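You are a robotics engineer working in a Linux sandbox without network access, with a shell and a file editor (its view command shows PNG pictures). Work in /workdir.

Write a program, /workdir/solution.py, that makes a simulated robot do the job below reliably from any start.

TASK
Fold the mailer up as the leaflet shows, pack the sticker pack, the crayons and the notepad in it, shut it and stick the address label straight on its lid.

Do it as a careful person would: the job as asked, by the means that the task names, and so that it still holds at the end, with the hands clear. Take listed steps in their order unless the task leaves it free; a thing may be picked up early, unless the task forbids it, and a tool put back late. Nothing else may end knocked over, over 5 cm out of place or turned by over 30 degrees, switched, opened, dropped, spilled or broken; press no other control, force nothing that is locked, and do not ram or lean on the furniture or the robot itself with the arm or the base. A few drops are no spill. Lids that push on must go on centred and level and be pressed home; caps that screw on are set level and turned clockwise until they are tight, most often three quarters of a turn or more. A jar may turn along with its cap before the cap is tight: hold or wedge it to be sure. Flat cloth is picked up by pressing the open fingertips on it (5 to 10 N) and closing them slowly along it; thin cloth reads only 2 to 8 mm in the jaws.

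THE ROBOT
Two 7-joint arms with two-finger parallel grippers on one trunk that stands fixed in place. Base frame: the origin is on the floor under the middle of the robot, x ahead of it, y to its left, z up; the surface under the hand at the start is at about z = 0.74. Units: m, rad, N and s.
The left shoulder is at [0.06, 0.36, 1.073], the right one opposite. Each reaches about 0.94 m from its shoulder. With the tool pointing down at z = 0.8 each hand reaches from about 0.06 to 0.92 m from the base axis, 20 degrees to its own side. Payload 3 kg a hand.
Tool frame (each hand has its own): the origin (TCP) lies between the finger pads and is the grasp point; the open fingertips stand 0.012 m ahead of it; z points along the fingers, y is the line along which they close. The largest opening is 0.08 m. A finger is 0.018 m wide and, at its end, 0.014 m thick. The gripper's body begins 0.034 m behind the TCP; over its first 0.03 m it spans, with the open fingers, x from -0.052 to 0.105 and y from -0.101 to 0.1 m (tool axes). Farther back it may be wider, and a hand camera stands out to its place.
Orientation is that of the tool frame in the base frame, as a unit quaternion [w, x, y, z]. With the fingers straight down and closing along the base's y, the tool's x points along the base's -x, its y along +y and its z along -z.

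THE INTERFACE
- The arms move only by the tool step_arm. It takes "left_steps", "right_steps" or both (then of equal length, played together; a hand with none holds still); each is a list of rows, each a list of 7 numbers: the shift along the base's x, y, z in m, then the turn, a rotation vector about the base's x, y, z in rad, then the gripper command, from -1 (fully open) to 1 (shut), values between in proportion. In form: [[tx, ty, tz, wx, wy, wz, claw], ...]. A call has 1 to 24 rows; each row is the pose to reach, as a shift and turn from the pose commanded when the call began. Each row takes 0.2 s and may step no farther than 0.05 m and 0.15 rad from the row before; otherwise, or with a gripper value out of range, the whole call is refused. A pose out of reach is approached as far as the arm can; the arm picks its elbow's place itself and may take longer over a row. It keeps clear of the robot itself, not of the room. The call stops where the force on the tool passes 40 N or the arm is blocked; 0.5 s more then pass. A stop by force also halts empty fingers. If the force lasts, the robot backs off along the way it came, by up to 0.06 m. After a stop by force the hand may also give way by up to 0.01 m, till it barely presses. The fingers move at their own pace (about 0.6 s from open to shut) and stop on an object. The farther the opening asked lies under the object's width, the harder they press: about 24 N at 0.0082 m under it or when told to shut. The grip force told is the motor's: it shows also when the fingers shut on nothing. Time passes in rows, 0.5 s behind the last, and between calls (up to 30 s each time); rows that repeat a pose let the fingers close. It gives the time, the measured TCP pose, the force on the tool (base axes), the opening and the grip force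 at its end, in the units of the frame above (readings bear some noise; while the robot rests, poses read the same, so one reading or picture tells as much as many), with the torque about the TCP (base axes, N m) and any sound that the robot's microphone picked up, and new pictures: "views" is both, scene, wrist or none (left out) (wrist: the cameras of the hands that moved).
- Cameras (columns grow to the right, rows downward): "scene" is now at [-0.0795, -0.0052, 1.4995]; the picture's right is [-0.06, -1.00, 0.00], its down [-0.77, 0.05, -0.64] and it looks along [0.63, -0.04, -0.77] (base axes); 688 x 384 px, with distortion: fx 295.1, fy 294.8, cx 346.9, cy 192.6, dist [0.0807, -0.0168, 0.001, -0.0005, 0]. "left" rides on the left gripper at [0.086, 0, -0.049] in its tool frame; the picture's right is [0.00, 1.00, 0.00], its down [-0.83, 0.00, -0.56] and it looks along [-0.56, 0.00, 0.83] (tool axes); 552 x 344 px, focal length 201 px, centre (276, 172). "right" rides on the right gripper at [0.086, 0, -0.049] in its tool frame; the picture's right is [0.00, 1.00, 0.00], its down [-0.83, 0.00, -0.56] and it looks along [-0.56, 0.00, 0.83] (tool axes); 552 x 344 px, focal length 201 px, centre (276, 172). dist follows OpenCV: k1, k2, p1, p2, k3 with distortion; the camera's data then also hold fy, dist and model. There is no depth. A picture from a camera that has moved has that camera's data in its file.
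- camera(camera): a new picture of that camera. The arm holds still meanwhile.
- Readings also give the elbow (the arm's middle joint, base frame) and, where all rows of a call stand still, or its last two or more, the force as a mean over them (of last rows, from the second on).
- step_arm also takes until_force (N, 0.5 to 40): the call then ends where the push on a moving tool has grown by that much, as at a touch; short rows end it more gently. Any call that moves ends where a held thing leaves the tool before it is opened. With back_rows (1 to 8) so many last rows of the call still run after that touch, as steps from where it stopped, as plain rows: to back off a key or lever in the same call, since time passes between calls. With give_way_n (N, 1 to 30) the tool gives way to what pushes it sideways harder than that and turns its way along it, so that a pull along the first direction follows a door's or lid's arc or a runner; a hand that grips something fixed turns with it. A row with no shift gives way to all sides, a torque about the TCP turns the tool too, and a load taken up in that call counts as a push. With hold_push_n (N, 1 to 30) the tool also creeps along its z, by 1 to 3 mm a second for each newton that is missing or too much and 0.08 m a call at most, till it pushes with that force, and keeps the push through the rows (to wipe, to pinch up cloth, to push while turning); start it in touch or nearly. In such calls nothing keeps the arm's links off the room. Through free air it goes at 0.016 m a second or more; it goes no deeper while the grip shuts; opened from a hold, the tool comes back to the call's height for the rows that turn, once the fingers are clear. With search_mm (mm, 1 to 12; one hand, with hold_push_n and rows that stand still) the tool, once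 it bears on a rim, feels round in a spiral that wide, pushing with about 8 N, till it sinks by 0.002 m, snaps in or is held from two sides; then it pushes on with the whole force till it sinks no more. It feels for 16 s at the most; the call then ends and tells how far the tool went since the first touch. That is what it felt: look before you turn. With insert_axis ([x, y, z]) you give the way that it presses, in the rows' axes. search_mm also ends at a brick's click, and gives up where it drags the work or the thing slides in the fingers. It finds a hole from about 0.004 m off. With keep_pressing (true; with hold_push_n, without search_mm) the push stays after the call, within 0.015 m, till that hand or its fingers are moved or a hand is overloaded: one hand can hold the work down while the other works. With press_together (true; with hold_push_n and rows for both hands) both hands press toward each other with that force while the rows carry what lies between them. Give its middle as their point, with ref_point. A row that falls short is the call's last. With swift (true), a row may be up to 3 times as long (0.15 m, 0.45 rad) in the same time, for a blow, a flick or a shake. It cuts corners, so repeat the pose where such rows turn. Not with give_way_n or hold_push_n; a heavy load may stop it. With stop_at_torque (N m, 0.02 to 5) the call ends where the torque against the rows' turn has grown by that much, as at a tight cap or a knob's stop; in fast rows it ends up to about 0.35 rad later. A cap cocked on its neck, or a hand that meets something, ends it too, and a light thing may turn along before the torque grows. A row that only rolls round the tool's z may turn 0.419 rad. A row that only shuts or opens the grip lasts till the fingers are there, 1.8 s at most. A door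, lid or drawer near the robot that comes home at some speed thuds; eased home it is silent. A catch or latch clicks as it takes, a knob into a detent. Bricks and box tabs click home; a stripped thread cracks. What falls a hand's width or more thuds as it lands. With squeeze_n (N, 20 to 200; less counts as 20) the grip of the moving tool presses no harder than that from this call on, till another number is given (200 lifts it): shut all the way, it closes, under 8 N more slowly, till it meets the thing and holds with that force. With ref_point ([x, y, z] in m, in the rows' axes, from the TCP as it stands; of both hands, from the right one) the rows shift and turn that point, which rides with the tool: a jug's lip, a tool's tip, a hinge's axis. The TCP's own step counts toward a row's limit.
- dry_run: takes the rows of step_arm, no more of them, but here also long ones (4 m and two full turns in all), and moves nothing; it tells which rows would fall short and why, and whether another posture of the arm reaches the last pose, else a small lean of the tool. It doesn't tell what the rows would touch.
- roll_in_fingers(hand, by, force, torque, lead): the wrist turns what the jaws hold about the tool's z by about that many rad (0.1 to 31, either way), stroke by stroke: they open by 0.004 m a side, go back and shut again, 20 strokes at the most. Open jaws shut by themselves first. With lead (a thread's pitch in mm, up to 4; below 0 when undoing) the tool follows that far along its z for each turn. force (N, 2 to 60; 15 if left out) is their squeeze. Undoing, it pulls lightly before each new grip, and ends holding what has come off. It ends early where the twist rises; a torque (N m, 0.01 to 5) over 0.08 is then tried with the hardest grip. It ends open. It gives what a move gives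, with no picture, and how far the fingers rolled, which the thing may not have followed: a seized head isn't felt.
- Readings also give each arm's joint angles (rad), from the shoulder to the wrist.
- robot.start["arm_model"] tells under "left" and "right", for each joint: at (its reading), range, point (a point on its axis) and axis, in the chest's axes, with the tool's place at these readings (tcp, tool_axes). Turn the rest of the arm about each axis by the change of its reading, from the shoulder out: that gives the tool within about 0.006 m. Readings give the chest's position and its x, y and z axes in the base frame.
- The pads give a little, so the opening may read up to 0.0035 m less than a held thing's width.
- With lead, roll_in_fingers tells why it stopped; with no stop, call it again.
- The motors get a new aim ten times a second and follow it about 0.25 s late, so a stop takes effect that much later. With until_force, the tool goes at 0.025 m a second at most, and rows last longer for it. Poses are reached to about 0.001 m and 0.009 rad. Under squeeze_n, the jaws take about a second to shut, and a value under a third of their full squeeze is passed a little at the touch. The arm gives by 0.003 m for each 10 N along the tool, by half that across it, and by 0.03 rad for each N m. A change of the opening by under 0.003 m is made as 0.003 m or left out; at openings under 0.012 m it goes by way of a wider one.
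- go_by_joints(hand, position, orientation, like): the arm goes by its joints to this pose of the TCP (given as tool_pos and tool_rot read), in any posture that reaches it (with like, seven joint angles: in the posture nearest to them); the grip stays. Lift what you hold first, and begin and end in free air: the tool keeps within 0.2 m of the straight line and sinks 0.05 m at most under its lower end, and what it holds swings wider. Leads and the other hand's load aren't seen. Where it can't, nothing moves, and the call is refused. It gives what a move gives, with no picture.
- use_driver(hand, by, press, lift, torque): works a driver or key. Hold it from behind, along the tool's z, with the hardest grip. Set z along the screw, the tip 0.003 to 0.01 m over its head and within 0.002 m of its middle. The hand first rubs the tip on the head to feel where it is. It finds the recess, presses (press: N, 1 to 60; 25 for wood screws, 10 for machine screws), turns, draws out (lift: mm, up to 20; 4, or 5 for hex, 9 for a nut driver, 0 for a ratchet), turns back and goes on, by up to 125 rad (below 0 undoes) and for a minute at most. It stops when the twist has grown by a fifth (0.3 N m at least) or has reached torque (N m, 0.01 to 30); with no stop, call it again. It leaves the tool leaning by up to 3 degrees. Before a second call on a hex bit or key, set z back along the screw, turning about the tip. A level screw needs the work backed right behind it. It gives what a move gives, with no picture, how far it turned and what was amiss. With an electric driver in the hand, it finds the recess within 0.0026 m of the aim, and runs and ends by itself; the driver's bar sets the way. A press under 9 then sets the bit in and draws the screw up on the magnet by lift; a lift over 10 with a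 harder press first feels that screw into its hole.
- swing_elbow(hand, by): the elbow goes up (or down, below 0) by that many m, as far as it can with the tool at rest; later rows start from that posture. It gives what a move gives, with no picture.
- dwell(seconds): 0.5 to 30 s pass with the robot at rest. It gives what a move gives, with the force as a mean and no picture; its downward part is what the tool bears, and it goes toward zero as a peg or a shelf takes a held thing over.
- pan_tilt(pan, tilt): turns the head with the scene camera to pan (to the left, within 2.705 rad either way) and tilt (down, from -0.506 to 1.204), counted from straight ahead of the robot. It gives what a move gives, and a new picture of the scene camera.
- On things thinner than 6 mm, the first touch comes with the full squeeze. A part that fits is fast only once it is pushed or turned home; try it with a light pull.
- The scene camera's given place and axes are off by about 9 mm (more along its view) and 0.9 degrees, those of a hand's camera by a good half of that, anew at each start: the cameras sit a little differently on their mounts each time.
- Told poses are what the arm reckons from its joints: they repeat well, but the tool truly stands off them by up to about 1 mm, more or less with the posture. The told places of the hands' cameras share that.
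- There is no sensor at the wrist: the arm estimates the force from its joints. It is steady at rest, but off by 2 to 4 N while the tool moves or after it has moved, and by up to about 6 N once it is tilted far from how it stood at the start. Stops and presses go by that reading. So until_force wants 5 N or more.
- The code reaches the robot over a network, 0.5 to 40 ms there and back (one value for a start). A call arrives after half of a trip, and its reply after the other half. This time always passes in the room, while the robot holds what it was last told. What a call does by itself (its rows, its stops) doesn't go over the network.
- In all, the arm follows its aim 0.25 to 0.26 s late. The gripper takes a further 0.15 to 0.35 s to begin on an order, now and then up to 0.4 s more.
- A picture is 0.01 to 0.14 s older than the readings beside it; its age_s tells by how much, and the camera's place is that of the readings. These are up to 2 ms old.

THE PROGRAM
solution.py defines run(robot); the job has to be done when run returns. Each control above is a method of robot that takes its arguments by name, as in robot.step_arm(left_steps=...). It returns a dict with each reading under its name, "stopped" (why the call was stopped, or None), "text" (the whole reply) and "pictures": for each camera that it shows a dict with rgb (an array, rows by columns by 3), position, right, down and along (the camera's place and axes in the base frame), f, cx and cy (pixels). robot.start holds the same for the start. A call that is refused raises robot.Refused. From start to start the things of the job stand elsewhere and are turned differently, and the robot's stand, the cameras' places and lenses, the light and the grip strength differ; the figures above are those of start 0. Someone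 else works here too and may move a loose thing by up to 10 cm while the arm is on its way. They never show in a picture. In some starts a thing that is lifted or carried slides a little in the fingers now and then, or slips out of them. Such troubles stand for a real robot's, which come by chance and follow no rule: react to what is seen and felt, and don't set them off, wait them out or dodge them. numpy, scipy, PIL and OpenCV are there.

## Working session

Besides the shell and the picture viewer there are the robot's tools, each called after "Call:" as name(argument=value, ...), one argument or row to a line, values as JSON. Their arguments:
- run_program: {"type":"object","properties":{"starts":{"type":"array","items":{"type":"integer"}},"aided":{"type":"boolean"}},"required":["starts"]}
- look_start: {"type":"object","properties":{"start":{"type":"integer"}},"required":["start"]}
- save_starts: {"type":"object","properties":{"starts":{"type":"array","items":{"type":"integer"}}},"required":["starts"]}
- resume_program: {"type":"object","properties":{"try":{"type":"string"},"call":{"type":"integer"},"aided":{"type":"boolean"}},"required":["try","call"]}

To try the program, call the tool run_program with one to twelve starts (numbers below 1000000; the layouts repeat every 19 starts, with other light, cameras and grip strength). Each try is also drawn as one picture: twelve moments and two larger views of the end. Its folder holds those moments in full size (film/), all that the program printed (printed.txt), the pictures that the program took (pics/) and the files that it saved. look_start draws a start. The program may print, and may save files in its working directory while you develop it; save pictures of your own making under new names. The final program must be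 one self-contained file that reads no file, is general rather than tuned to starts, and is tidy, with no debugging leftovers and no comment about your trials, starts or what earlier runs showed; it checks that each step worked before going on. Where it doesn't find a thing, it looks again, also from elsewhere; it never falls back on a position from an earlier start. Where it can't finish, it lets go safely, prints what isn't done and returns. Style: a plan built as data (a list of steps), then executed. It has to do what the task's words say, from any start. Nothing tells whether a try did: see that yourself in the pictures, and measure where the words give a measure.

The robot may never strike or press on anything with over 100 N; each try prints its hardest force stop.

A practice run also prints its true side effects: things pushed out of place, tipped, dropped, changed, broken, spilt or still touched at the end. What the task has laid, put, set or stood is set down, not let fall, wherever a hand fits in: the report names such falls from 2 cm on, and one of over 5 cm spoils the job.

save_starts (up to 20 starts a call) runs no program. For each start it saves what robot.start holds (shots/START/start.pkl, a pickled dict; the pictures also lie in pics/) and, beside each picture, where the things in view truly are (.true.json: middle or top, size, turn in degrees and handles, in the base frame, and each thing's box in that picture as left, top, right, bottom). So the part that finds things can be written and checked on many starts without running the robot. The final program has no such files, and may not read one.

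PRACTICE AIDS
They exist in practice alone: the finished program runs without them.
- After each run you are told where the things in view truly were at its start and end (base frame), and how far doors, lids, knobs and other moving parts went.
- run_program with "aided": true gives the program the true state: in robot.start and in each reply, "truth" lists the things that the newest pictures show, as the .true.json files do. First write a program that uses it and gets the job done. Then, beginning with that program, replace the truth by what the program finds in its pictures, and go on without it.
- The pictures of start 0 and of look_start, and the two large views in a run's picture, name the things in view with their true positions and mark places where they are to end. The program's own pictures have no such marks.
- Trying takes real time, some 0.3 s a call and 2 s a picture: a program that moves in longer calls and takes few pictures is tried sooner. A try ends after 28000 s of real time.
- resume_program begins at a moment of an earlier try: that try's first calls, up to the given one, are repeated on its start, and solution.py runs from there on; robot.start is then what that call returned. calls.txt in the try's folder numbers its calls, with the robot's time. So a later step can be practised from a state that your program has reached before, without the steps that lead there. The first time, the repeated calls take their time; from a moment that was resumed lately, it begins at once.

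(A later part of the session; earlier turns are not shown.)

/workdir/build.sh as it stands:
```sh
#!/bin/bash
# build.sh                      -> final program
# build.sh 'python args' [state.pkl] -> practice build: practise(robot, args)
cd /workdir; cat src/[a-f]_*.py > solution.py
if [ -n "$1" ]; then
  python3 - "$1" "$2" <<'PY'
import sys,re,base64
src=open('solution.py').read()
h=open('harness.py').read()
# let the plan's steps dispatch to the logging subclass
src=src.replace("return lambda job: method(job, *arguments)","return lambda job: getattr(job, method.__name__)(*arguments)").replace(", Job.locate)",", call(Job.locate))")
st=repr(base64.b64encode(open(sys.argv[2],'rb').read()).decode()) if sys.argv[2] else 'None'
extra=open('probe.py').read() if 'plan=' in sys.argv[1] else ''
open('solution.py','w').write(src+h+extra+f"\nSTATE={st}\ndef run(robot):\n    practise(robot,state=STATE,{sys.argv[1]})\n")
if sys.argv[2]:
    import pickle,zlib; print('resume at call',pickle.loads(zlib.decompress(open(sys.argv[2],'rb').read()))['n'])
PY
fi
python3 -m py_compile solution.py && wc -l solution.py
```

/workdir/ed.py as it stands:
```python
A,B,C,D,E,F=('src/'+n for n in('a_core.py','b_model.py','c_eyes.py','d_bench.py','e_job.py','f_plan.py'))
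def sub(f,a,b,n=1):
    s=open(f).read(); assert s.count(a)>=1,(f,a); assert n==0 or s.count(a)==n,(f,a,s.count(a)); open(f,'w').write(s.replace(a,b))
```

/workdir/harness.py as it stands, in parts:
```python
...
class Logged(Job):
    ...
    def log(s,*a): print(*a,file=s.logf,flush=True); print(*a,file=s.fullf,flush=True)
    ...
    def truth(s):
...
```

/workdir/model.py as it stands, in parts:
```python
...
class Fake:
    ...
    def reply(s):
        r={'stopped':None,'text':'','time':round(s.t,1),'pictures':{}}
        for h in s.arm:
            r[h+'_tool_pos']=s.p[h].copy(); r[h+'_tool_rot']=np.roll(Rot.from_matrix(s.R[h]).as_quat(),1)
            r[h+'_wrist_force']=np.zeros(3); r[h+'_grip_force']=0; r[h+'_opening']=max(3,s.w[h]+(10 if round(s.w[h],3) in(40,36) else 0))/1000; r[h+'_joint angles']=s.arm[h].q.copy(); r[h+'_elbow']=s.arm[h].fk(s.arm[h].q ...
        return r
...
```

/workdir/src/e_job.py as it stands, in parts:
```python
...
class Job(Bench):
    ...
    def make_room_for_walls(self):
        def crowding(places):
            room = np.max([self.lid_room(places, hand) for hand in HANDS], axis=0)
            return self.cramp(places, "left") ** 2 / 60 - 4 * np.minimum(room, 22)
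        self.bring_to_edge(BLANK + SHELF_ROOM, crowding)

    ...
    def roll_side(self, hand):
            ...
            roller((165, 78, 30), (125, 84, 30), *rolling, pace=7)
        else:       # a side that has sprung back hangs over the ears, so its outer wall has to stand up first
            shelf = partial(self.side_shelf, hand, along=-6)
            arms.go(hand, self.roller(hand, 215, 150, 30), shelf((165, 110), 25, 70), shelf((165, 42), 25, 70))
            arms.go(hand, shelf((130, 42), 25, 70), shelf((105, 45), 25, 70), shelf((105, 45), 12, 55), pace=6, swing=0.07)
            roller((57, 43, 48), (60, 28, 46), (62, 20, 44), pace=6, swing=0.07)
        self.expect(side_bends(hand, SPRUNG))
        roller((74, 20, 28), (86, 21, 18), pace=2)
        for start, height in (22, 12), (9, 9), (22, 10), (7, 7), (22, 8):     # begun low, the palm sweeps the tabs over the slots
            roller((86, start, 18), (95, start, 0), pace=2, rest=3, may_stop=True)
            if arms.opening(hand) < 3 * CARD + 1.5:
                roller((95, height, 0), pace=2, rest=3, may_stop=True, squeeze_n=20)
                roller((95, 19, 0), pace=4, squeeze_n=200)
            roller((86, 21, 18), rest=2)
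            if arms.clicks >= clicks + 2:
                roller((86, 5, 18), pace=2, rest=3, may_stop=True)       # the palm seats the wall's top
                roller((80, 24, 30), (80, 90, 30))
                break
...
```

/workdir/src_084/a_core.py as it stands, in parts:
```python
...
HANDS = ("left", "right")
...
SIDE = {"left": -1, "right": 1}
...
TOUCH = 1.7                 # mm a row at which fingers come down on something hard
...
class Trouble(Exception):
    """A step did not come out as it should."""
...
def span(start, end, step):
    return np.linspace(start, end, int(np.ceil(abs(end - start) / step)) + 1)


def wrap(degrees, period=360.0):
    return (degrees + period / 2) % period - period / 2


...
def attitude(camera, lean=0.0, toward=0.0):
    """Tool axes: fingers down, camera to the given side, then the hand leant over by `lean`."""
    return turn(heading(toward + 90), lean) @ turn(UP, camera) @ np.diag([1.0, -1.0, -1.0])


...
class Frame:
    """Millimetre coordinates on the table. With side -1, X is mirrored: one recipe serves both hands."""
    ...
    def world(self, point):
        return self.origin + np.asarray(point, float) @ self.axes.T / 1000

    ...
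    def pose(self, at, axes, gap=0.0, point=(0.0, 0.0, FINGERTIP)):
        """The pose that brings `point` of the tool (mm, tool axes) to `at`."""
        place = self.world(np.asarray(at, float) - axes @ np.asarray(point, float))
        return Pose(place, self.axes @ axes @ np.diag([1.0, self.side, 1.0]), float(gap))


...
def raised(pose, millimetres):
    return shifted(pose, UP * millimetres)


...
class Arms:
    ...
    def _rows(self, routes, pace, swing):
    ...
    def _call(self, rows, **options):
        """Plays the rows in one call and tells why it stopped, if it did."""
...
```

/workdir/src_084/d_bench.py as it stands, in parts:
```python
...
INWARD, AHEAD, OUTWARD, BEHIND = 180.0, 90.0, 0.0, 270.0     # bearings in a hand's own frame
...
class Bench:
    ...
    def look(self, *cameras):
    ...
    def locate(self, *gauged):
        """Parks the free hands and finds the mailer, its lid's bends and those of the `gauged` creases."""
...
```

```bash
cd /workdir && for r in runs/084_*; do echo $r; grep -v '^      q' $r/full.txt | grep -B4 -A2 'stopped in' | cut -c1-230; done; grep -c . runs/084_start117/log.txt
```

```text
runs/084_start117
36 t=38 approach:860 l -75,121,124 F -1,-1,1 o0.0 g30 | r 35,-36,123 F 1,-2,0 o0.0 g30  
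40 t=39 slide:959 l -76,121,11 F -2,-1,1 o0.0 g30 | r 35,-36,10 F -0,-2,0 o0.0 g29  
41 t=41 slide:960 l -75,121,6 F -3,-2,10 o0.0 g30 | r 36,-36,5 F -2,-4,8 o0.0 g29  
42 t=44 slide:961 l -38,145,6 F -6,-3,10 o0.0 g30 | r 0,-42,6 F 2,-2,6 o0.0 g30  
43 t=45 slide:961 l -30,148,8 F -3,0,2 o0.0 | r -6,-42,7 F -0,-2,1 o0.0 g29 stopped in row 4 (left hand): the force on the tool passed its limit at 40 N (the readings 
44 t=47 slide:962 l -30,148,97 F -0,-3,1 o0.0 | r -6,-42,97 F -0,-2,-0 o0.0 g30  
45 t=49 go_by_joints retire:762 l -78,375,251 F -1,-0,1 o0.0 | r -6,-42,96 F 0,-2,-0 o0.0 g30  
--
71 t=77 approach:860 l -159,38,138 F 1,-2,1 o14.3 | r 103,-20,137 F 2,-1,1 o15.1  
72 t=78 approach:860 l -130,14,124 F 2,-0,-0 o0.0 g28 | r 63,14,123 F 2,-2,1 o0.0 g30  
76 t=80 slide:959 l -130,15,11 F 2,-3,1 o0.0 g29 | r 62,14,11 F 2,-2,0 o0.0 g30  
77 t=82 slide:960 l -130,15,6 F -1,-2,9 o0.0 g28 | r 63,15,5 F 1,-3,8 o0.0 g30  
78 t=84 slide:961 l -127,41,8 F -1,-1,4 o0.0 | r 61,1,6 F 2,-2,1 o0.0 g30 stopped in row 8 (left hand): the force on the tool passed its limit at 40 N (the readings 
79 t=85 slide:962 l -127,41,96 F 0,-0,-0 o0.0 | r 61,1,96 F 1,-1,0 o0.0 g30  
80 t=87 go_by_joints retire:762 l -340,171,250 F 0,-1,1 o0.0 | r 61,1,96 F 1,-1,0 o0.0 g30  
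--
562 t=727 clamp_lid:1405 l -45,28,137 F 1,1,2 o61.6 | r 81,-66,65 F 5,-1,14 o0.0 g30  
563 t=728 clamp_lid:1405 l -45,30,135 F 2,-1,4 o56.0 | r 81,-66,65 F 5,-2,14 o0.0 g30  
564 t=730 tuck_flap_in:1426 l -45,3,117 F 1,2,4 o55.7 g3 | r 81,-66,65 F 5,-2,14 o0.0 g30  
565 t=732 tuck_flap_in:1426 l -45,-16,90 F 1,-2,6 o55.7 g3 | r 81,-66,65 F 5,-2,14 o0.0 g31  
566 t=734 tuck_flap_in:1427 l -44,-22,75 F -0,-2,4 o55.7 g3 | r 81,-66,66 F 5,-1,5 o0.0 g30 stopped in row 7 (left hand): the held thing left the tool; the commanded pose is now the  
567 t=735 tuck_flap_in:1427 l -44,-22,75 F 0,-3,5 o55.7 g3 | r 81,-66,65 F 4,-1,15 o0.0 g30  
568 t=737 tuck_flap_in:1428 l -44,-22,75 F 0,-4,7 o55.7 g3 | r 152,-67,125 F 4,0,2 o0.0 g30  
runs/084_start126
16 t=15 approach:860 l -113,67,152 F -2,0,2 o40.0 | r 94,-29,152 F -1,-1,-1 o40.3  
17 t=16 approach:860 l -129,30,124 F -0,-1,1 o0.0 g24 | r 61,7,123 F 1,-2,-2 o0.0 g24  
21 t=18 slide:959 l -129,30,12 F 0,0,3 o0.0 g24 | r 61,7,10 F -0,-2,-2 o0.0 g24  
22 t=19 slide:960 l -129,30,6 F -2,0,8 o0.0 g25 | r 62,7,6 F -1,-3,8 o0.0 g24  
23 t=22 slide:961 l -144,65,8 F -1,-0,7 o8.6 | r 36,-3,7 F 1,-1,1 o0.0 g24 stopped in row 10 (left hand): the force on the tool passed its limit at 40 N (the reading 
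24 t=23 slide:962 l -145,65,96 F -0,1,0 o0.0 | r 35,-3,96 F -0,1,-3 o0.0 g24  
25 t=25 go_by_joints retire:762 l -420,252,251 F -1,-1,1 o0.0 | r 35,-3,96 F -1,-1,-1 o0.0 g24  
--
495 t=668 clamp_lid:1405 l -45,28,137 F -2,-2,6 o61.8 | r 82,-66,65 F -1,-2,13 o0.0 g24  
496 t=669 clamp_lid:1405 l -45,30,135 F -2,-2,6 o55.0 | r 82,-66,65 F -1,-2,13 o0.0 g24  
497 t=671 tuck_flap_in:1426 l -45,4,117 F 0,1,6 o55.7 g3 | r 82,-66,65 F -1,-2,13 o0.0 g24  
498 t=673 tuck_flap_in:1426 l -45,-15,90 F -2,2,5 o55.7 g3 | r 82,-66,65 F -1,-2,13 o0.0 g24  
499 t=676 tuck_flap_in:1427 l -45,-22,75 F 0,-3,3 o55.7 g3 | r 82,-66,67 F -1,-3,2 o0.0 g24 stopped in row 7 (left hand): the held thing left the tool; the commanded pose is now the  
500 t=677 tuck_flap_in:1427 l -45,-22,75 F -0,-3,4 o55.7 g2 | r 82,-66,65 F -1,-4,14 o0.0 g24  
501 t=679 tuck_flap_in:1428 l -45,-21,75 F -1,-3,4 o55.4 g2 | r 152,-67,125 F -1,-1,-3 o0.0 g24  
runs/084_start129
== 1 lift the lid off the table (call 15, t=14)
16 t=16 approach:860 l -129,16,124 F -0,-1,1 o0.0 g29 | r 62,15,124 F 3,1,-1 o0.0 g31  
20 t=17 slide:959 l -130,16,11 F -0,0,0 o0.0 g29 | r 62,15,11 F 2,0,-1 o0.0 g30  
21 t=19 slide:960 l -130,15,6 F -1,-3,7 o0.0 g29 | r 62,15,6 F 1,-1,6 o0.0 g30  
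22 t=24 slide:961 l -187,-72,8 F 0,-3,5 o9.6 | r 3,-50,6 F -1,1,3 o0.0 g30 stopped in row 23 (left hand): the force on the tool passed its limit at 40 N (the reading 
23 t=26 slide:962 l -187,-71,96 F -0,-1,1 o0.0 | r 3,-49,95 F 2,2,-2 o0.0 g31  
24 t=28 go_by_joints retire:762 l -522,-106,250 F -1,1,2 o0.0 | r 3,-49,95 F 2,2,-1 o0.0 g30  
--
565 t=781 clamp_lid:1405 l -45,28,137 F -3,1,4 o60.8 | r 82,-66,65 F 0,0,11 o0.0 g32  
566 t=782 clamp_lid:1405 l -45,30,135 F 0,0,5 o55.2 | r 82,-66,65 F 0,0,11 o0.0 g32  
567 t=784 tuck_flap_in:1426 l -45,3,118 F -0,1,3 o55.4 g3 | r 82,-66,65 F 0,-0,11 o0.0 g32  
568 t=785 tuck_flap_in:1426 l -45,-15,91 F 1,-1,5 o55.4 g4 | r 82,-66,65 F -0,0,11 o0.0 g33  
569 t=788 tuck_flap_in:1427 l -44,-22,75 F -0,-0,3 o55.4 g2 | r 82,-66,66 F -0,0,2 o0.0 g33 stopped in row 7 (left hand): the held thing left the tool; the commanded pose is now the  
570 t=789 tuck_flap_in:1427 l -44,-22,76 F -0,-1,4 o55.4 g2 | r 82,-66,65 F 1,-1,15 o0.0 g32  
571 t=791 tuck_flap_in:1428 l -44,-21,76 F -1,-0,4 o55.4 g3 | r 152,-67,126 F 2,-2,-4 o0.0 g32  
runs/084_start130
== 1 lift the lid off the table (call 15, t=13)
16 t=15 approach:860 l -130,15,125 F -1,-0,-1 o0.0 g28 | r 62,15,124 F 0,-0,1 o0.0 g28  
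20 t=16 slide:959 l -130,15,12 F -1,0,0 o0.0 g28 | r 62,15,11 F 0,-1,1 o0.0 g28  
21 t=17 slide:960 l -130,15,6 F -3,-1,7 o0.0 g29 | r 62,15,6 F -0,-3,7 o0.0 g29  
22 t=22 slide:961 l -169,-53,8 F -0,-2,1 o9.5 | r 22,-45,6 F -0,0,1 o0.0 g28 stopped in row 20 (left hand): the force on the tool passed its limit at 40 N (the reading 
23 t=23 slide:962 l -170,-51,96 F -0,-0,-2 o0.0 | r 22,-45,96 F 0,-1,0 o0.0 g28  
24 t=25 go_by_joints retire:762 l -521,-50,250 F 1,0,-1 o0.0 | r 22,-45,96 F 1,-0,1 o0.0 g29  
--
485 t=654 clamp_lid:1405 l -45,28,137 F -1,-2,2 o61.4 | r 81,-66,65 F -0,1,12 o0.0 g32  
486 t=655 clamp_lid:1405 l -45,30,135 F -1,-2,2 o55.8 | r 81,-66,65 F -0,1,12 o0.0 g32  
487 t=657 tuck_flap_in:1426 l -45,4,117 F 1,1,3 o55.4 g3 | r 81,-66,65 F -0,1,13 o0.0 g31  
488 t=659 tuck_flap_in:1426 l -44,-16,90 F 1,0,4 o55.8 g3 | r 81,-66,65 F -0,2,12 o0.0 g32  
489 t=662 tuck_flap_in:1427 l -44,-23,75 F 2,-1,3 o55.4 g3 | r 81,-66,66 F -1,2,3 o0.0 g31 stopped in row 7 (left hand): the held thing left the tool; the commanded pose is now the  
490 t=663 tuck_flap_in:1427 l -44,-23,75 F 1,-2,3 o55.4 g3 | r 82,-66,65 F 0,0,16 o0.0 g31  
491 t=664 tuck_flap_in:1428 l -44,-23,75 F 2,-2,4 o55.4 g3 | r 152,-67,126 F -2,1,0 o0.0 g32  
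runs/084_start136
35 t=35 approach:860 l -73,156,137 F -0,1,0 o14.5 | r 32,-89,137 F -1,-1,0 o14.9  
36 t=37 approach:860 l -77,120,124 F 1,1,-1 o0.0 g18 | r 36,-35,122 F 1,-1,-1 o0.0 g19  
40 t=38 slide:959 l -76,119,11 F -0,1,-1 o0.0 g18 | r 37,-35,10 F -0,-1,-1 o0.0 g18  
41 t=40 slide:960 l -76,120,6 F -3,1,8 o0.0 g18 | r 37,-35,6 F -2,-1,9 o0.0 g18  
42 t=42 slide:961 l -62,133,7 F -2,-0,3 o0.0 | r 25,-39,6 F 1,-2,-0 o0.0 g18 stopped in row 7 (left hand): the force on the tool passed its limit at 40 N (the readings 
43 t=43 slide:962 l -63,133,96 F 1,1,-2 o0.0 | r 24,-38,96 F 1,-0,-2 o0.0 g18  
44 t=45 go_by_joints retire:762 l -81,374,250 F 0,-1,-2 o0.0 | r 24,-38,96 F 1,-1,-1 o0.0 g18  
--
71 t=75 approach:860 l -156,58,138 F -0,0,-1 o14.9 | r 95,-33,136 F 1,-2,0 o14.5  
72 t=77 approach:860 l -129,30,124 F -1,1,-0 o0.0 g18 | r 62,8,123 F 1,-0,-1 o0.0 g18  
76 t=78 slide:959 l -129,31,11 F -0,1,-1 o0.0 g18 | r 62,8,10 F 1,-1,0 o0.0 g18  
77 t=80 slide:960 l -129,31,6 F -2,-2,6 o0.0 g18 | r 62,7,6 F -0,-3,9 o0.0 g18  
78 t=82 slide:961 l -124,55,8 F -0,1,4 o4.3 | r 58,-6,6 F -1,-2,6 o0.0 g18 stopped in row 9 (left hand): the force on the tool passed its limit at 40 N (the readings 
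79 t=83 slide:962 l -124,56,95 F -0,0,-2 o0.0 | r 58,-6,95 F 1,-1,-1 o0.0 g18  
80 t=85 go_by_joints retire:762 l -316,212,250 F 1,-1,-0 o0.0 | r 58,-5,95 F 2,-1,-2 o0.0 g19  
--
556 t=733 clamp_lid:1405 l -45,27,142 F -1,-1,2 o66.0 | r 82,-67,65 F 1,-1,13 o0.0 g18  
557 t=734 clamp_lid:1405 l -45,28,137 F -1,-1,2 o61.4 | r 82,-67,65 F 1,-1,12 o0.0 g18  
558 t=736 clamp_lid:1405 l -45,30,136 F -1,-2,3 o56.1 | r 82,-67,65 F 1,-1,12 o0.0 g18  
559 t=738 tuck_flap_in:1426 l -45,3,118 F 0,3,2 o55.4 g3 | r 82,-67,65 F 1,-1,13 o0.0 g18  
560 t=740 tuck_flap_in:1426 l -45,-8,104 F -0,1,2 o55.1 g3 | r 82,-67,66 F -1,-1,3 o0.0 g18 stopped in row 4 (left hand): the held thing left the tool; the commanded pose is now the  
561 t=741 tuck_flap_in:1426 l -45,-9,105 F -0,1,2 o55.1 g2 | r 82,-67,65 F 1,-4,16 o0.0 g18  
562 t=742 tuck_flap_in:1426 l -45,-15,89 F 1,-1,6 o55.4 g3 | r 82,-67,65 F 1,-3,15 o0.0 g18  
563 t=744 tuck_flap_in:1427 l -44,-19,79 F 1,-2,2 o55.1 g3 | r 82,-66,66 F -1,-2,3 o0.0 g18 stopped in row 5 (left hand): the held thing left the tool; the commanded pose is now the  
564 t=745 tuck_flap_in:1427 l -44,-19,79 F 2,-1,1 o55.1 g3 | r 82,-66,65 F 1,-4,15 o0.0 g18  
565 t=746 tuck_flap_in:1427 l -44,-20,74 F 0,-5,7 o55.1 | r 82,-66,65 F 1,-3,15 o0.0 g18  
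66
```

```bash
cd /workdir && python3 - <<'E'
exec(open('ed.py').read())
sub(E,'''        for start, height in (22, 12), (9, 9), (22, 10), (7, 7), (22, 8):     # begun low, the palm sweeps the tabs over the slots
''','''        for start, height in (22, 12), (9, 9), (22, 10), (7, 7):     # begun low, the palm presses while the tabs sweep over the slots
''')
E
cat probe.py | head -30; for r in 130 126 117; do grep -A1 -B7 'stopped in.*40 N' runs/084_start$r/full.txt | cut -c1-420 | head -22; done; grep -m3 -A12 "40 N" runs/084_start130/calls.txt | cut -c1-400 | head
```

```text
def edge_log(self,tag):
    self.look("left"); T=self.fresh
    try:
        m=T['mailer']; F=Frame([*m['centre'][:2],.74],m['yaw']); L,TF=T['mailer lid']['now'],T['mailer tuck flap']['now']
        p=F.local(T['mailer lid']['pivot']); bw=np.degrees(np.arctan2(p[2]-1.5,p[1]-59))
        ax,sh=fold({'back wall':bw,'lid':L,'tuck flap':TF})['tuck flap']; P=self.arms.measured('left'); g=P.gap
        e,h=[(F.world(ax@np.array([-45,y,1.5])+sh)-P.place)@P.axes*1000 for y in (283,231.7)]
        s=np.sign(e[1]-h[1])
        self.log(f"   {tag} o{g:.1f} g{self.arms.grip_force('left'):.0f} bw{bw:.0f} L{L:.0f} TF{TF:.0f} hinge {s*h[1]+g/2:.0f},{12-h[2]:.0f} edge {s*e[1]+g/2:.0f},{12-e[2]:.0f} th {np.degrees(np.arctan2(abs(e[1]-h[1]),h[2]-e[2])):.0f} E{_f((ax@np.array([-45,283,1.5])+sh)[1:])} M{_f(self.mailer.local(m['centre']))} y{wrap(m['yaw']-self.mailer.yaw):.1f} | {self.state(self.arms.reply)}")
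    except KeyError as k: self.log('   ',tag,'no',k)




def probe(self):
        arms=self.arms; clamp=self.lid_clamp
        cl=self.clamp_lid
        def logged(lid):
            edge_log(self,'before'); Job.clamp_lid(self,lid); edge_log(self,'clamped')
        self.clamp_lid=logged
        self.lower_lid(); edge_log(self,56)
        if self.attempt==0:
            arms.go("left", clamp(56, 80, 60, 80), pace=4, swing=0.05, rest=3); edge_log(self,'let go')
            arms.go("left", clamp(64, 80, 60, 80), clamp(76, 54, 68, WIDEST),clamp(84, 56, 74, WIDEST), pace=3, rest=5, may_stop=True); edge_log(self,84)
            arms.go("left", drawn_back(arms.aim["left"], 70), pace=15)
            return
        for st in (65, 56, 51, 55), (70, 55, 58, 55), (76, 54, 68, 62),(76, 54, 68, WIDEST),(84, 56, 74, WIDEST), (94, 56, 84, WIDEST):
            arms.go("left", clamp(*st), pace=3, swing=0.05, rest=1); edge_log(self,st)
        arms.go("left", drawn_back(arms.aim["left"], 70), pace=15)
== 1 lift the lid off the table (call 15, t=13)
16 t=15 approach:860 l -130,15,125 F -1,-0,-1 o0.0 g28 | r 62,15,124 F 0,-0,1 o0.0 g28  
      q [ 0.3  0.5  0.5  2.1  0.1  0.7 -0.9] [ 0.5  0.1 -0.3  2.6  0.4  0.7 -1.7]
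20 t=16 slide:959 l -130,15,12 F -1,0,0 o0.0 g28 | r 62,15,11 F 0,-1,1 o0.0 g28  
      q [ 0.4  0.7  0.4  2.   0.   0.5 -0.9] [ 0.4  0.4 -0.2  2.5  0.7  0.5 -2. ]
21 t=17 slide:960 l -130,15,6 F -3,-1,7 o0.0 g29 | r 62,15,6 F -0,-3,7 o0.0 g29  
      q [ 0.4  0.7  0.4  2.   0.   0.5 -0.9] [ 0.4  0.4 -0.2  2.5  0.7  0.5 -2. ]
22 t=22 slide:961 l -169,-53,8 F -0,-2,1 o9.5 | r 22,-45,6 F -0,0,1 o0.0 g28 stopped in row 20 (left hand): the force on the tool passed its limit at 40 N (the reading 
      q [ 0.3  0.6  0.4  2.3  0.1  0.3 -0.9] [ 0.5  0.3 -0.1  2.6  0.8  0.4 -2. ]
      q [ 0.3  0.3  0.4  2.2  0.   0.7 -0.7] [ 0.5  0.  -0.3  2.5  0.2  0.7 -1.9]
17 t=16 approach:860 l -129,30,124 F -0,-1,1 o0.0 g24 | r 61,7,123 F 1,-2,-2 o0.0 g24  
      q [ 0.3  0.3  0.5  2.3  0.2  0.6 -0.5] [ 0.5  0.2 -0.2  2.4  0.4  0.7 -2.2]
21 t=18 slide:959 l -129,30,12 F 0,0,3 o0.0 g24 | r 61,7,10 F -0,-2,-2 o0.0 g24  
      q [ 0.4  0.6  0.4  2.2  0.1  0.3 -0.5] [ 0.4  0.5 -0.1  2.3  0.6  0.5 -2.4]
22 t=19 slide:960 l -129,30,6 F -2,0,8 o0.0 g25 | r 62,7,6 F -1,-3,8 o0.0 g24  
      q [ 0.4  0.6  0.4  2.2  0.1  0.3 -0.5] [ 0.4  0.5 -0.1  2.3  0.6  0.5 -2.4]
23 t=22 slide:961 l -144,65,8 F -1,-0,7 o8.6 | r 36,-3,7 F 1,-1,1 o0.0 g24 stopped in row 10 (left hand): the force on the tool passed its limit at 40 N (the reading 
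      q [ 0.3  0.6  0.4  2.3  0.1  0.3 -0.7] [ 0.5  0.5 -0.1  2.4  0.7  0.5 -2.1]
      q [ 1.   0.1 -0.4  2.6  0.5  0.6 -0.9] [ 1.   0.3 -0.5  2.3  0.6  0.8 -2. ]
40 t=39 slide:959 l -76,121,11 F -2,-1,1 o0.0 g30 | r 35,-36,10 F -0,-2,0 o0.0 g29  
      q [ 0.9  0.4 -0.2  2.5  1.   0.4 -1.3] [ 0.9  0.6 -0.4  2.2  0.9  0.6 -2.3]
41 t=41 slide:960 l -75,121,6 F -3,-2,10 o0.0 g30 | r 36,-36,5 F -2,-4,8 o0.0 g29  
      q [ 0.9  0.4 -0.2  2.5  1.   0.4 -1.3] [ 0.9  0.6 -0.4  2.2  0.9  0.6 -2.3]
42 t=44 slide:961 l -38,145,6 F -6,-3,10 o0.0 g30 | r 0,-42,6 F 2,-2,6 o0.0 g30  
      q [ 0.4  0.4  0.1  2.4  0.6  0.4 -1.5] [ 1.   0.6 -0.4  2.3  1.   0.6 -1.9]
43 t=45 slide:961 l -30,148,8 F -3,0,2 o0.0 | r -6,-42,7 F -0,-2,1 o0.0 g29 stopped in row 4 (left hand): the force on the tool passed its limit at 40 N (the readings 
      q [ 0.4  0.4  0.1  2.4  0.6  0.4 -1.6] [ 1.   0.5 -0.4  2.3  1.   0.6 -1.8]
--
      q [ 1.  -0.1 -0.5  2.7  0.3  0.6 -0.7] [ 1.1  0.1 -0.6  2.4  0.5  0.7 -1.7]
72 t=78 approach:860 l -130,14,124 F 2,-0,-0 o0.0 g28 | r 63,14,123 F 2,-2,1 o0.0 g30  
      q [ 1.1  0.  -0.4  2.6  0.5  0.6 -0.9] [ 1.1  0.3 -0.5  2.3  0.6  0.7 -2. ]
76 t=80 slide:959 l -130,15,11 F 2,-3,1 o0.0 g29 | r 62,14,11 F 2,-2,0 o0.0 g30  
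      q [ 0.8  0.4 -0.1  2.5  0.9  0.4 -1.2] [ 1.   0.6 -0.4  2.2  0.9  0.6 -2.2]
77 t=82 slide:960 l -130,15,6 F -1,-2,9 o0.0 g28 | r 63,15,5 F 1,-3,8 o0.0 g30  
      q [ 0.8  0.4 -0.1  2.5  1.   0.4 -1.3] [ 1.   0.6 -0.4  2.2  0.9  0.6 -2.3]
78 t=84 slide:961 l -127,41,8 F -1,-1,4 o0.0 | r 61,1,6 F 2,-2,1 o0.0 g30 stopped in row 8 (left hand): the force on the tool passed its limit at 40 N (the readings 
      q [ 0.6  0.4  0.   2.5  0.8  0.4 -1.4] [ 1.   0.6 -0.4  2.3  1.   0.6 -2.1]
```

```bash
cd /workdir && sed -n 18,26p runs/084_start130/calls.txt | cut -c1-600; ls runs/084_start130/ runs/084_start130/film | head -70 | tr '\n' ' '; cat > probe.py <<'E'
def probe(self):
    arms=self.arms; orig=arms._call
    def logged(rows,**o):
        r=orig(rows,**o)
        if r: self.log('FULL',arms.reply['text'][:1500]); self.busy=True; self.look('scene','left','right'); self.log(self.truth()); self.busy=False; raise Trouble('enough')
        return r
    arms._call=logged
    self.make_room_for_walls()
E
./build.sh "plan=[Step('probe',probe,None)],soft=False,tries=1" runs/084_start130/state01.pkl
```

```text
18 14.7 s camera
19 14.7 s camera
20 15.8 s step_arm
21 17.4 s step_arm
22 21.9 s step_arm
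23 23.0 s step_arm
24 25.3 s go_by_joints
25 28.0 s go_by_joints
26 29.9 s step_arm
runs/084_start130/: calls.txt film film.png full.txt log.txt pics printed.txt solution.py state01.pkl state01c.pkl state02.pkl state02c.pkl state03.pkl state03c.pkl state04.pkl state04c.pkl state05.pkl state05c.pkl state06.pkl state06c.pkl state07.pkl state07c.pkl state08.pkl state08c.pkl state09.pkl state09c.pkl state10.pkl state10c.pkl state11.pkl state11c.pkl state12.pkl state12c.pkl state13.pkl state13c.pkl state14.pkl state14c.pkl state15.pkl state15c.pkl state16.pkl state16c.pkl state17.pkl state17c.pkl stateEND.pkl  runs/084_start130/film: 00_0s.png 01_47s.png 02_105s.png 03_230s.png 04_370s.png 05_454s.png 06_477s.png 07_527s.png 08_605s.png 09_679s.png 10_753s.png 11_803s.png resume at call 15
1751 solution.py
```

Call:
resume_program(
  try="084_start130",
  call=15,
  aided=true,
)

```text
start 130: the program ran to its end; ended at 47 s after 31 calls; force stops 0; side effects: none; picture: runs/087_start130/film.png
truly, at the start (base frame, m): mailer middle [0.455, -0.201, 0.741], turned -91.0 degrees; sticker pack middle [0.441, 0.264, 0.752], turned -33.0 degrees; mailer inside top [0.459, -0.202, 0.743], turned -91.0 degrees; crayons middle [0.484, 0.33, 0.753], turned -31.0 degrees; notepad middle [0.397, 0.196, 0.752], turned -35.0 degrees; address label middle [0.54, -0.442, 0.815], turned -118.0 degrees; order tray middle [0.441, 0.265, 0.745], turned -33.0 degrees; mailer back wall middle [0.543, -0.204, 0.741], turned to -0.0 degrees (shut 90.0, open 0.0); mailer right outer wall middle [0.452, -0.329, 0.741], turned to -0.0 degrees (shut 90.0, open 0.0); mailer right back ear middle [0.539, -0.325, 0.741], turned to 0.0 degrees (shut 90.0, open 0.0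); mailer front wall middle [0.368, -0.199, 0.741], turned to 0.0 degrees (shut 90.0, open 0.0); mailer right wall top middle [0.451, -0.361, 0.741], turned to 0.0 degrees (shut 90.0, open 0.0); mailer right front ear middle [0.366, -0.32, 0.741], turned to -0.0 degrees (shut 90.0, open 0.0); mailer right inner wall middle [0.45, -0.393, 0.741], turned to 0.0 degrees (shut 90.0, open 0.0); mailer lid middle [0.63, -0.206, 0.741], turned to -0.0 degrees (shut 90.0, open 0.0); mailer left outer wall middle [0.458, -0.074, 0.741], turned to -0.0 degrees (shut 90.0, open 0.0)
truly, at the end (base frame, m): mailer middle [0.377, -0.148, 0.742], turned -91.0 degrees; sticker pack middle [0.441, 0.264, 0.752], turned -33.0 degrees; mailer inside top [0.381, -0.149, 0.743], turned -91.0 degrees; crayons middle [0.484, 0.33, 0.753], turned -31.0 degrees; notepad middle [0.397, 0.196, 0.752], turned -35.0 degrees; address label middle [0.54, -0.442, 0.815], turned -118.0 degrees; order tray middle [0.441, 0.265, 0.745], turned -33.0 degrees; label feeder middle [0.577, -0.462, 0.777], turned -118.0 degrees; mailer right inner wall middle [0.373, -0.34, 0.742], turned to -0.0 degrees (shut 90.0, open 0.0); mailer right wall top middle [0.373, -0.308, 0.742], turned to 0.2 degrees (shut 90.0, open 0.0); mailer right outer wall middle [0.374, -0.276, 0.741], turned to -0.0 degrees (shut 90.0, open 0.0); mailer right back ear middle [0.461, -0.271, 0.742], turned to 0.0 degrees (shut 90.0, open 0.0); mailer left inner wall middle [0.381, 0.043, 0.742], turned to -0.0 degrees (shut 90.0, open 0.0); mailer right front ear middle [0.288, -0.268, 0.742], turned to 0.0 degrees (shut 90.0, open 0.0); mailer right lid wing middle [0.55, -0.261, 0.742], turned to 0.0 degrees (shut 90.0, open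 0.0); mailer left wall top middle [0.38, 0.011, 0.742], turned to 1.3 degrees (shut 90.0, open 0.0)
truly, parts that move: mailer back wall turns from 90 (shut) to 0 (open) degrees: -0 at the start, -0 to -0 on the way, 0 at the end; mailer right outer wall turns from 90 (shut) to 0 (open) degrees: -0 at the start, -0 to -0 on the way, -0 at the end; mailer right back ear turns from 90 (shut) to 0 (open) degrees: 0 at the start, 0 to 0 on the way, 0 at the end; mailer front wall turns from 90 (shut) to 0 (open) degrees: 0 at the start, 0 to 0.1 on the way, 0.1 at the end; mailer right wall top turns from 90 (shut) to 0 (open) degrees: 0 at the start, 0 to 0.2 on the way, 0.2 at the end; mailer right front ear turns from 90 (shut) to 0 (open) degrees: -0 at the start, -0 to -0 on the way, 0 at the end; mailer right inner wall turns from 90 (shut) to 0 (open) degrees: 0 at the start, 0 to 0 on the way, -0 at the end; mailer lid turns from 90 (shut) to 0 (open) degrees: -0 at the start, -0 to -0 on the way, 0 at the end
```

```bash
cd /workdir && cat runs/087_start130/log.txt | cut -c1-900; ls runs/087_start130/pics | grep png | tail -5
```

```text
== 0 probe (call 15, t=0)
  #30 t=31 at 0.385,-0.154,4 [0.15, 0.98]  || M[-1,1,2 y0.3 t0] bw~-1
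  #46 t=47 at 0.376,-0.149,-1 [0.99]  || M[-1,1,2 y0.4 t0] bw~-1
END call 46 t=47 []
040_left.png
041_right.png
051_scene.png
052_left.png
053_right.png
```

```bash
cd /workdir && cat > probe.py <<'E'
def probe(self):
    arms=self.arms; orig=arms._call
    def logged(rows,**o):
        if o.get('stroke'): pass
        r=orig(rows,**o)
        if r: self.log('FULL',arms.reply['text'][:1700].replace('\n',' | ')); self.busy=True; self.look('scene','left','right'); self.log(self.truth()); self.busy=False
        return r
    arms._call=logged
    mv=arms.move
    def move(routes,pace=40.0,swing=0.13,**o):
        if pace==6:
            rows=arms._rows(routes,pace,swing)
            n=len(rows['left'])
            for k in range(0,n,3):
                if arms._call({h:r[k:k+3] for h,r in rows.items()}): return False
            return True
        return mv(routes,pace,swing,**o)
    arms.move=move
    self.make_room_for_walls()
E
./build.sh "plan=[Step('probe',probe,None)],soft=False,tries=1" runs/084_start126/state01.pkl
```

```text
resume at call 15
1762 solution.py
```

Call:
resume_program(
  try="084_start126",
  call=15,
  aided=true,
)

```text
start 126: the program ran to its end; ended at 70 s after 61 calls; force stops 1, the hardest at 40 N; side effects: none; picture: runs/088_start126/film.png
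truly, at the start (base frame, m): mailer middle [0.469, -0.167, 0.741], turned -54.0 degrees; sticker pack middle [0.52, 0.25, 0.752], turned 95.0 degrees; mailer inside top [0.472, -0.165, 0.743], turned -54.0 degrees; crayons middle [0.441, 0.242, 0.753], turned 97.0 degrees; notepad middle [0.6, 0.257, 0.752], turned 94.0 degrees; address label middle [0.611, -0.443, 0.815], turned -87.0 degrees; mailer right outer wall middle [0.545, -0.27, 0.741], turned to -0.0 degrees (shut 90.0, open 0.0); mailer right wall top middle [0.564, -0.296, 0.741], turned to 0.0 degrees (shut 90.0, open 0.0); mailer right back ear middle [0.611, -0.213, 0.741], turned to 0.0 degrees (shut 90.0, open 0.0); mailer right front ear middle [0.471, -0.316, 0.741], turned to -0.0 degrees (shut 90.0, open 0.0); mailer right inner wall middle [0.583, -0.321, 0.741], turned to 0.0 degrees (shut 90.0, open 0.0); mailer back wall middle [0.54, -0.115, 0.741], turned to -0.0 degrees (shut 90.0, open 0.0); mailer front wall middle [0.398, -0.219, 0.741], turned to 0.0 degrees (shut 90.0, open 0.0); mailer right lid wing middle [0.675, -0.15, 0.741], turned to 0.0 degrees (shut 90.0, open 0.0); mailer lid middle [0.609, -0.064, 0.741], turned to -0.0 degrees (shut 90.0, open 0.0); mailer left outer wall middle [0.393, -0.065, 0.741], turned to -0.0 degrees (shut 90.0, open 0.0)
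truly, at the end (base frame, m): mailer middle [0.428, -0.087, 0.742], turned -88.0 degrees; sticker pack middle [0.52, 0.25, 0.752], turned 95.0 degrees; mailer inside top [0.432, -0.087, 0.743], turned -88.0 degrees; crayons middle [0.441, 0.242, 0.753], turned 97.0 degrees; notepad middle [0.6, 0.257, 0.752], turned 94.0 degrees; address label middle [0.611, -0.443, 0.815], turned -87.0 degrees; order tray middle [0.519, 0.249, 0.745], turned 95.0 degrees; mailer right inner wall middle [0.434, -0.278, 0.742], turned to 0.0 degrees (shut 90.0, open 0.0); mailer left inner wall middle [0.422, 0.105, 0.742], turned to -0.0 degrees (shut 90.0, open 0.0); mailer right wall top middle [0.433, -0.246, 0.742], turned to 0.3 degrees (shut 90.0, open 0.0); mailer left wall top middle [0.423, 0.073, 0.742], turned to 0.9 degrees (shut 90.0, open 0.0); label feeder middle [0.652, -0.441, 0.777], turned -87.0 degrees; mailer right outer wall middle [0.432, -0.214, 0.742], turned to -0.0 degrees (shut 90.0, open 0.0); mailer right front ear middle [0.345, -0.21, 0.742], turned to 0.0 degrees (shut 90.0, open 0.0); mailer left outer wall middle [0.424, 0.041, 0.742], turned to -0.0 degrees (shut 90.0, open 0.0); mailer right back ear middle [0.518, -0.205, 0.742], turned to 0.1 degrees (shut 90.0, open 0.0)
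truly, parts that move: mailer right outer wall turns from 90 (shut) to 0 (open) degrees: -0 at the start, -0 to -0 on the way, -0 at the end; mailer right wall top turns from 90 (shut) to 0 (open) degrees: 0 at the start, 0 to 0.3 on the way, 0.3 at the end; mailer right back ear turns from 90 (shut) to 0 (open) degrees: 0 at the start, 0 to 0.1 on the way, 0.1 at the end; mailer right front ear turns from 90 (shut) to 0 (open) degrees: -0 at the start, -0 to -0 on the way, 0 at the end; mailer right inner wall turns from 90 (shut) to 0 (open) degrees: 0 at the start, 0 to 0 on the way, 0 at the end; mailer back wall turns from 90 (shut) to 0 (open) degrees: -0 at the start, -0 to 0.1 on the way, -0 at the end; mailer front wall turns from 90 (shut) to 0 (open) degrees: 0 at the start, 0 to 0.2 on the way, 0.2 at the end; mailer right lid wing turns from 90 (shut) to 0 (open) degrees: 0 at the start, 0 to 0.1 on the way, 0.1 at the end
```

```bash
cd /workdir && grep -v '^      q' runs/088_start126/full.txt | cut -c1-1500 | head -50; ls runs/088_start126/pics | grep png | tr '\n' ' '
```

```text
== 0 probe (call 15, t=0)
16 t=15 approach:860 l -114,66,152 F -2,-1,3 o40.0 | r 94,-29,151 F -0,-1,-3 o40.3  
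17 t=16 approach:860 l -129,30,124 F -1,0,1 o0.0 g24 | r 61,8,123 F 0,-1,-4 o0.0 g24  
21 t=17 slide:959 l -129,31,11 F 0,-1,0 o0.0 g25 | r 62,7,10 F 1,-0,-3 o0.0 g24  
22 t=19 slide:960 l -129,30,6 F -1,0,8 o0.0 g24 | r 62,7,6 F 0,-3,8 o0.0 g24  
23 t=20 slide:961 l -131,36,8 F -1,2,4 o4.2 | r 59,7,6 F 1,-0,-1 o0.0 g24 stopped in row 3 (left hand): the force on the tool passed its limit at 40 N (the readings 
FULL time: 20.1 | left_tool_pos: [0.4212, -0.0379, 0.7596] | left_tool_rot: [-0.016, 0.518, 0.846, -0.127] | left_wrist_force: [0.7, 1.7, 3.8] | left_torque: [-0.23, -0.11, 0.03] | left_opening: 0.0042 | left_grip_force: 0.0 | left_joint angles: [0.384, 0.606, 0.389, 2.236, 0.124, 0.33, -0.51] | left_elbow: [0.2729, 0.24, 1.2889] | right_tool_pos: [0.5111, -0.2123, 0.7578] | right_tool_rot: [-0.042, 0.846, -0.518, -0.117] | right_wrist_force: [0.3, -1.0, -0.7] | right_torque: [0.0, 0.09, 0.12] | right_opening: 0.0 | right_grip_force: 24.0 | right_joint angles: [0.452, 0.49, -0.138, 2.332, 0.658, 0.503, -2.325] | right_elbow: [0.264, -0.2739, 1.313] | left joints allow a turn about the tool's z of: [4.014, -3.142] | right joints allow a turn about the tool's z of: [4.712, -2.443] | chest position: [-0.0001, -0.0001, 1.0729] | chest axes: [[1.0, 0.0, 0.0001], [0.0, 1.0, 0.0001], [-0.0001, -0.0001, 1.0]] | head pan, tilt: [0.0, 0.922] | stops so far: 1, the hardest at 40 N | stopped in row 3 (left hand): the force on the tool passed its limit at 40 N (the readings are from after the stop); the commanded pose is now the measured one
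M[-1,3,2 y-1.7 t0]
27 t=21 slide:962 l -132,37,96 F -1,1,2 o0.0 | r 58,7,95 F 1,-1,-2 o0.0 g24  
28 t=24 go_by_joints retire:762 l -420,252,250 F -0,0,1 o0.0 | r 58,7,95 F 0,-0,-2 o0.0 g24  
29 t=26 go_by_joints retire:762 l -419,252,250 F -1,0,2 o0.0 | r 275,-267,250 F -0,1,-2 o0.0 g24  
30 t=28 retire:764 l -380,222,200 F 0,-1,2 o80.0 | r 236,-236,200 F 2,-1,-2 o79.7  
  #33 t=28 at 0.469,-0.163,35 [0.98]  || M[1,0,2 y0.2 t0] bw~1
34 t=29 approach:860 l -314,157,179 F 0,-1,1 o57.9 | r 195,-165,178 F 0,-0,-1 o58.6  
35 t=30 approach:860 l -245,108,158 F -0,1,2 o36.8 | r 145,-100,158 F 1,-2,-2 o36.5  
36 t=32 approach:860 l -175,58,137 F -1,2,1 o14.7 | r 95,-34,137 F -0,-1,-1 o14.1  
37 t=33 approach:860 l -129,26,124 F -1,-1,3 o0.0 g24 | r 61,10,123 F -0,-1,-3 o0.0 g23  
41 t=34 slide:959 l -130,26,11 F -3,-1,2 o0.0 g25 | r 62,10,10 F 1,-1,1 o0.0 g23  
42 t=36 slide:960 l -130,26,6 F -6,1,9 o0.0 g24 | r 61,10,6 F 0,-5,10 o0.0 g23  
43 t=37 slide:961 l -133,34,6 F -1,-5,8 o0.0 g24 | r 56,8,6 F 2,2,7 o0.0 g23  
44 t=38 slide:961 l -141,49,6 F 1,-6,9 o0.0 g24 | r 44,2,6 F 2,-0,5 o0.0 g23  
45 t=39 slide:961 l -147,63,6 F 4,-1,7 o0.0 g24 | r 32,-3,6 F 2,1,5 o0.0 g23  
46 t=40 slide:961 l -153,75,6 F 1,-3,9 o0.0 g25 | r 19,-8,6 F 3,1,7 o0.0 g24  
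47 t=42 slide:961 l -156,87,6 F -0,-4,8 o0.0 g25 | r 6,-13,6 F 3,2,6 o0.0 g24  
48 t=43 slide:961 l -158,99,6 F -1,-4,9 o0.0 g24 | r -9,-19,6 F 4,0,5 o0.0 g23  
49 t=44 slide:961 l -160,109,6 F 0,-5,8 o0.0 g24 | r -23,-23,6 F 4,-0,6 o0.0 g23  
50 t=45 slide:961 l -161,118,6 F -2,-6,10 o0.0 g24 | r -39,-28,6 F 5,1,6 o0.0 g23  
51 t=46 slide:961 l -161,121,6 F -5,-4,11 o0.0 g24 | r -44,-29,6 F 4,-1,5 o0.0 g24  
52 t=47 slide:962 l -162,123,92 F 1,0,1 o0.0 g25 | r -46,-31,94 F -0,-0,-3 o0.0 g23  
53 t=49 go_by_joints retire:762 l -425,235,250 F -1,0,2 o0.0 g24 | r -46,-30,93 F -0,-0,-2 o0.0 g23  
54 t=51 go_by_joints retire:762 l -425,235,250 F -2,-1,3 o0.0 g24 | r 284,-258,250 F 1,-1,-1 o0.0 g23  
55 t=53 retire:764 l -384,207,200 F -1,-1,2 o79.7 | r 243,-229,200 F 1,-2,1 o80.0  
  #58 t=53 at 0.434,-0.095,-4 [0.2, 0.98]  || M[-0,1,2 y-0.6 t0] bw~1
59 t=54 approach:860 l -275,-20,171 F -0,-2,1 o49.9 | r 294,16,171 F 2,-1,1 o49.9  
60 t=56 approach:860 l -188,1,143 F -2,-0,1 o19.8 | r 189,16,143 F 1,2,-2 o19.8  
61 t=57 approach:860 l -130,15,123 F 0,0,0 o0.0 g24 | r 120,15,124 F 2,-0,-2 o0.0 g24  
65 t=58 slide:959 l -129,15,11 F -1,-1,3 o0.0 g24 | r 120,15,11 F 1,-1,-1 o0.0 g24  
66 t=60 slide:960 l -130,15,6 F -2,-3,8 o0.0 g24 | r 120,15,6 F 0,-3,6 o0.0 g25  
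67 t=61 slide:961 l -131,11,6 F 1,2,10 o0.0 g24 | r 118,16,6 F 3,-4,8 o0.0 g24  
68 t=62 slide:961 l -135,1,6 F 2,2,8 o0.0 g24 | r 115,19,6 F 3,-2,7 o0.0 g24  
69 t=63 slide:961 l -138,-8,6 F -0,2,8 o0.0 g25 | r 111,21,6 F 6,-3,9 o0.0 g24  
70 t=64 slide:962 l -139,-10,93 F 1,-3,1 o0.0 g24 | r 110,20,93 F 0,-1,-1 o0.0 g24  
71 t=66 go_by_joints retire:762 l -413,-45,250 F -0,-1,1 o0.0 g24 | r 110,20,92 F -0,-0,-1 o0.0 g24  
72 t=69 go_by_joints retire:762 l -413,-45,250 F 0,-1,1 o0.0 g24 | r 380,15,250 F 0,-1,-1 o0.0 g25  
73 t=70 retire:764 l -363,-42,200 F -0,-2,3 o80.0 | r 330,11,200 F -0,-1,-2 o80.0  
  #76 t=70 at 0.427,-0.087,2 [0.99]  || M[0,1,2 y0.2 t0] bw~1
END call 76 t=70 []
018_right.png 021_scene.png 022_left.png 023_right.png 027_scene.png 028_left.png 029_right.png 035_scene.png 036_left.png 037_right.png 043_scene.png 044_left.png 045_right.png 064_scene.png 065_left.png 066_right.png 070_scene.png 071_left.png 072_right.png 084_scene.png 085_left.png 086_right.png 
```

```bash
cd /workdir && cat > probe.py <<'E'
def probe(self):
    arms=self.arms
    for name,lean,toward,depth,ap,Y in (('base',15,None,-1,130,15),('flat',0,0,-1,130,15),('side',15,0,-1,130,15),('onbase',15,None,-1,80,15),('base',15,None,-1,130,15)):
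        start=self.mailer; shift=np.array([-0.012,0.025,0]); angle=-14; askew=12
        apart={'left':ap,'right':62}
        def fingers(hand, share, height):
            blank = Frame(start.origin + shift * share, start.yaw + angle * share)
            frame = Frame(blank.world((0, Y, 0)), blank.yaw - askew, SIDE[hand])
            axes = attitude(OUTWARD, lean, 40 - SIDE[hand] * wrap(frame.yaw + 90) if toward is None else toward)
            return frame.pose((apart[hand], 0, height + np.abs(axes[2, :2]) @ (9, 14)), axes)
        arms.move({hand: [fingers(hand, 0, 120)] for hand in HANDS})
        stops=[]
        for k in range(8):
            a,b=(0,1) if k%2==0 else (1,0)
            arms.move({hand: [fingers(hand, a, 7)] for hand in HANDS})
            arms.move({hand: [fingers(hand, a, depth)] for hand in HANDS}, pace=TOUCH)
            if not arms.move({hand: [fingers(hand, s, depth) for s in span(a, b, 0.125)] for hand in HANDS}, pace=6, swing=0.05, may_stop=True): stops.append(k)
            arms.move({hand: [raised(arms.aim[hand], 10)] for hand in HANDS})
        arms.move({hand: [raised(arms.aim[hand], 90)] for hand in HANDS})
        self.log('RESULT',name,stops)
        self.locate()
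E
./build.sh "plan=[Step('probe',probe,None)],soft=False,tries=1" runs/084_start126/state01.pkl
```

```text
resume at call 15
1764 solution.py
```

Call:
resume_program(
  try="084_start126",
  call=15,
  aided=true,
)

```text
start 126: the program ran to its end; ended at 74 s after 47 calls; force stops 1, the hardest at 40 N; side effects: none; picture: runs/089_start126/film.png
truly, at the start (base frame, m): mailer middle [0.469, -0.167, 0.741], turned -54.0 degrees; sticker pack middle [0.52, 0.25, 0.752], turned 95.0 degrees; mailer inside top [0.472, -0.165, 0.743], turned -54.0 degrees; crayons middle [0.441, 0.242, 0.753], turned 97.0 degrees; notepad middle [0.6, 0.257, 0.752], turned 94.0 degrees; address label middle [0.611, -0.443, 0.815], turned -87.0 degrees; mailer right outer wall middle [0.545, -0.27, 0.741], turned to -0.0 degrees (shut 90.0, open 0.0); mailer right wall top middle [0.564, -0.296, 0.741], turned to 0.0 degrees (shut 90.0, open 0.0); mailer right back ear middle [0.611, -0.213, 0.741], turned to 0.0 degrees (shut 90.0, open 0.0); mailer right front ear middle [0.471, -0.316, 0.741], turned to -0.0 degrees (shut 90.0, open 0.0); mailer right inner wall middle [0.583, -0.321, 0.741], turned to 0.0 degrees (shut 90.0, open 0.0); mailer back wall middle [0.54, -0.115, 0.741], turned to -0.0 degrees (shut 90.0, open 0.0); mailer front wall middle [0.398, -0.219, 0.741], turned to 0.0 degrees (shut 90.0, open 0.0); mailer right lid wing middle [0.675, -0.15, 0.741], turned to 0.0 degrees (shut 90.0, open 0.0); mailer lid middle [0.609, -0.064, 0.741], turned to -0.0 degrees (shut 90.0, open 0.0); mailer left outer wall middle [0.393, -0.065, 0.741], turned to -0.0 degrees (shut 90.0, open 0.0)
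truly, at the end (base frame, m): mailer middle [0.477, -0.165, 0.742], turned -56.0 degrees; sticker pack middle [0.52, 0.25, 0.752], turned 95.0 degrees; mailer inside top [0.48, -0.163, 0.743], turned -56.0 degrees; crayons middle [0.441, 0.242, 0.753], turned 97.0 degrees; notepad middle [0.6, 0.257, 0.752], turned 94.0 degrees; address label middle [0.611, -0.443, 0.815], turned -87.0 degrees; mailer left outer wall middle [0.407, -0.059, 0.742], turned to -0.0 degrees (shut 90.0, open 0.0); mailer left back ear middle [0.483, -0.016, 0.742], turned to 0.3 degrees (shut 90.0, open 0.0); mailer left wall top middle [0.389, -0.032, 0.742], turned to 1.1 degrees (shut 90.0, open 0.0); mailer right outer wall middle [0.548, -0.271, 0.742], turned to 0.0 degrees (shut 90.0, open 0.0); mailer left inner wall middle [0.371, -0.005, 0.742], turned to -0.0 degrees (shut 90.0, open 0.0); mailer right wall top middle [0.565, -0.298, 0.742], turned to -0.0 degrees (shut 90.0, open 0.0); mailer right back ear middle [0.616, -0.218, 0.742], turned to 0.1 degrees (shut 90.0, open 0.0); mailer back wall middle [0.551, -0.116, 0.742], turned to 0.0 degrees (shut 90.0, open 0.0); mailer right front ear middle [0.472, -0.314, 0.742], turned to 0.0 degrees (shut 90.0, open 0.0); mailer front wall middle [0.404, -0.213, 0.742], turned to 0.1 degrees (shut 90.0, open 0.0)
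truly, parts that move: mailer right outer wall turns from 90 (shut) to 0 (open) degrees: -0 at the start, -0 to -0 on the way, 0 at the end; mailer right wall top turns from 90 (shut) to 0 (open) degrees: 0 at the start, 0 to 0 on the way, -0 at the end; mailer right back ear turns from 90 (shut) to 0 (open) degrees: 0 at the start, 0 to 0.1 on the way, 0.1 at the end; mailer right front ear turns from 90 (shut) to 0 (open) degrees: -0 at the start, -0 to -0 on the way, 0 at the end; mailer right inner wall turns from 90 (shut) to 0 (open) degrees: 0 at the start, 0 to 0 on the way, -0 at the end; mailer back wall turns from 90 (shut) to 0 (open) degrees: -0 at the start, -0 to -0 on the way, 0 at the end; mailer front wall turns from 90 (shut) to 0 (open) degrees: 0 at the start, 0 to 0.1 on the way, 0.1 at the end; mailer right lid wing turns from 90 (shut) to 0 (open) degrees: 0 at the start, 0 to 0 on the way, 0 at the end
probe: a move was stopped: it fell short
```

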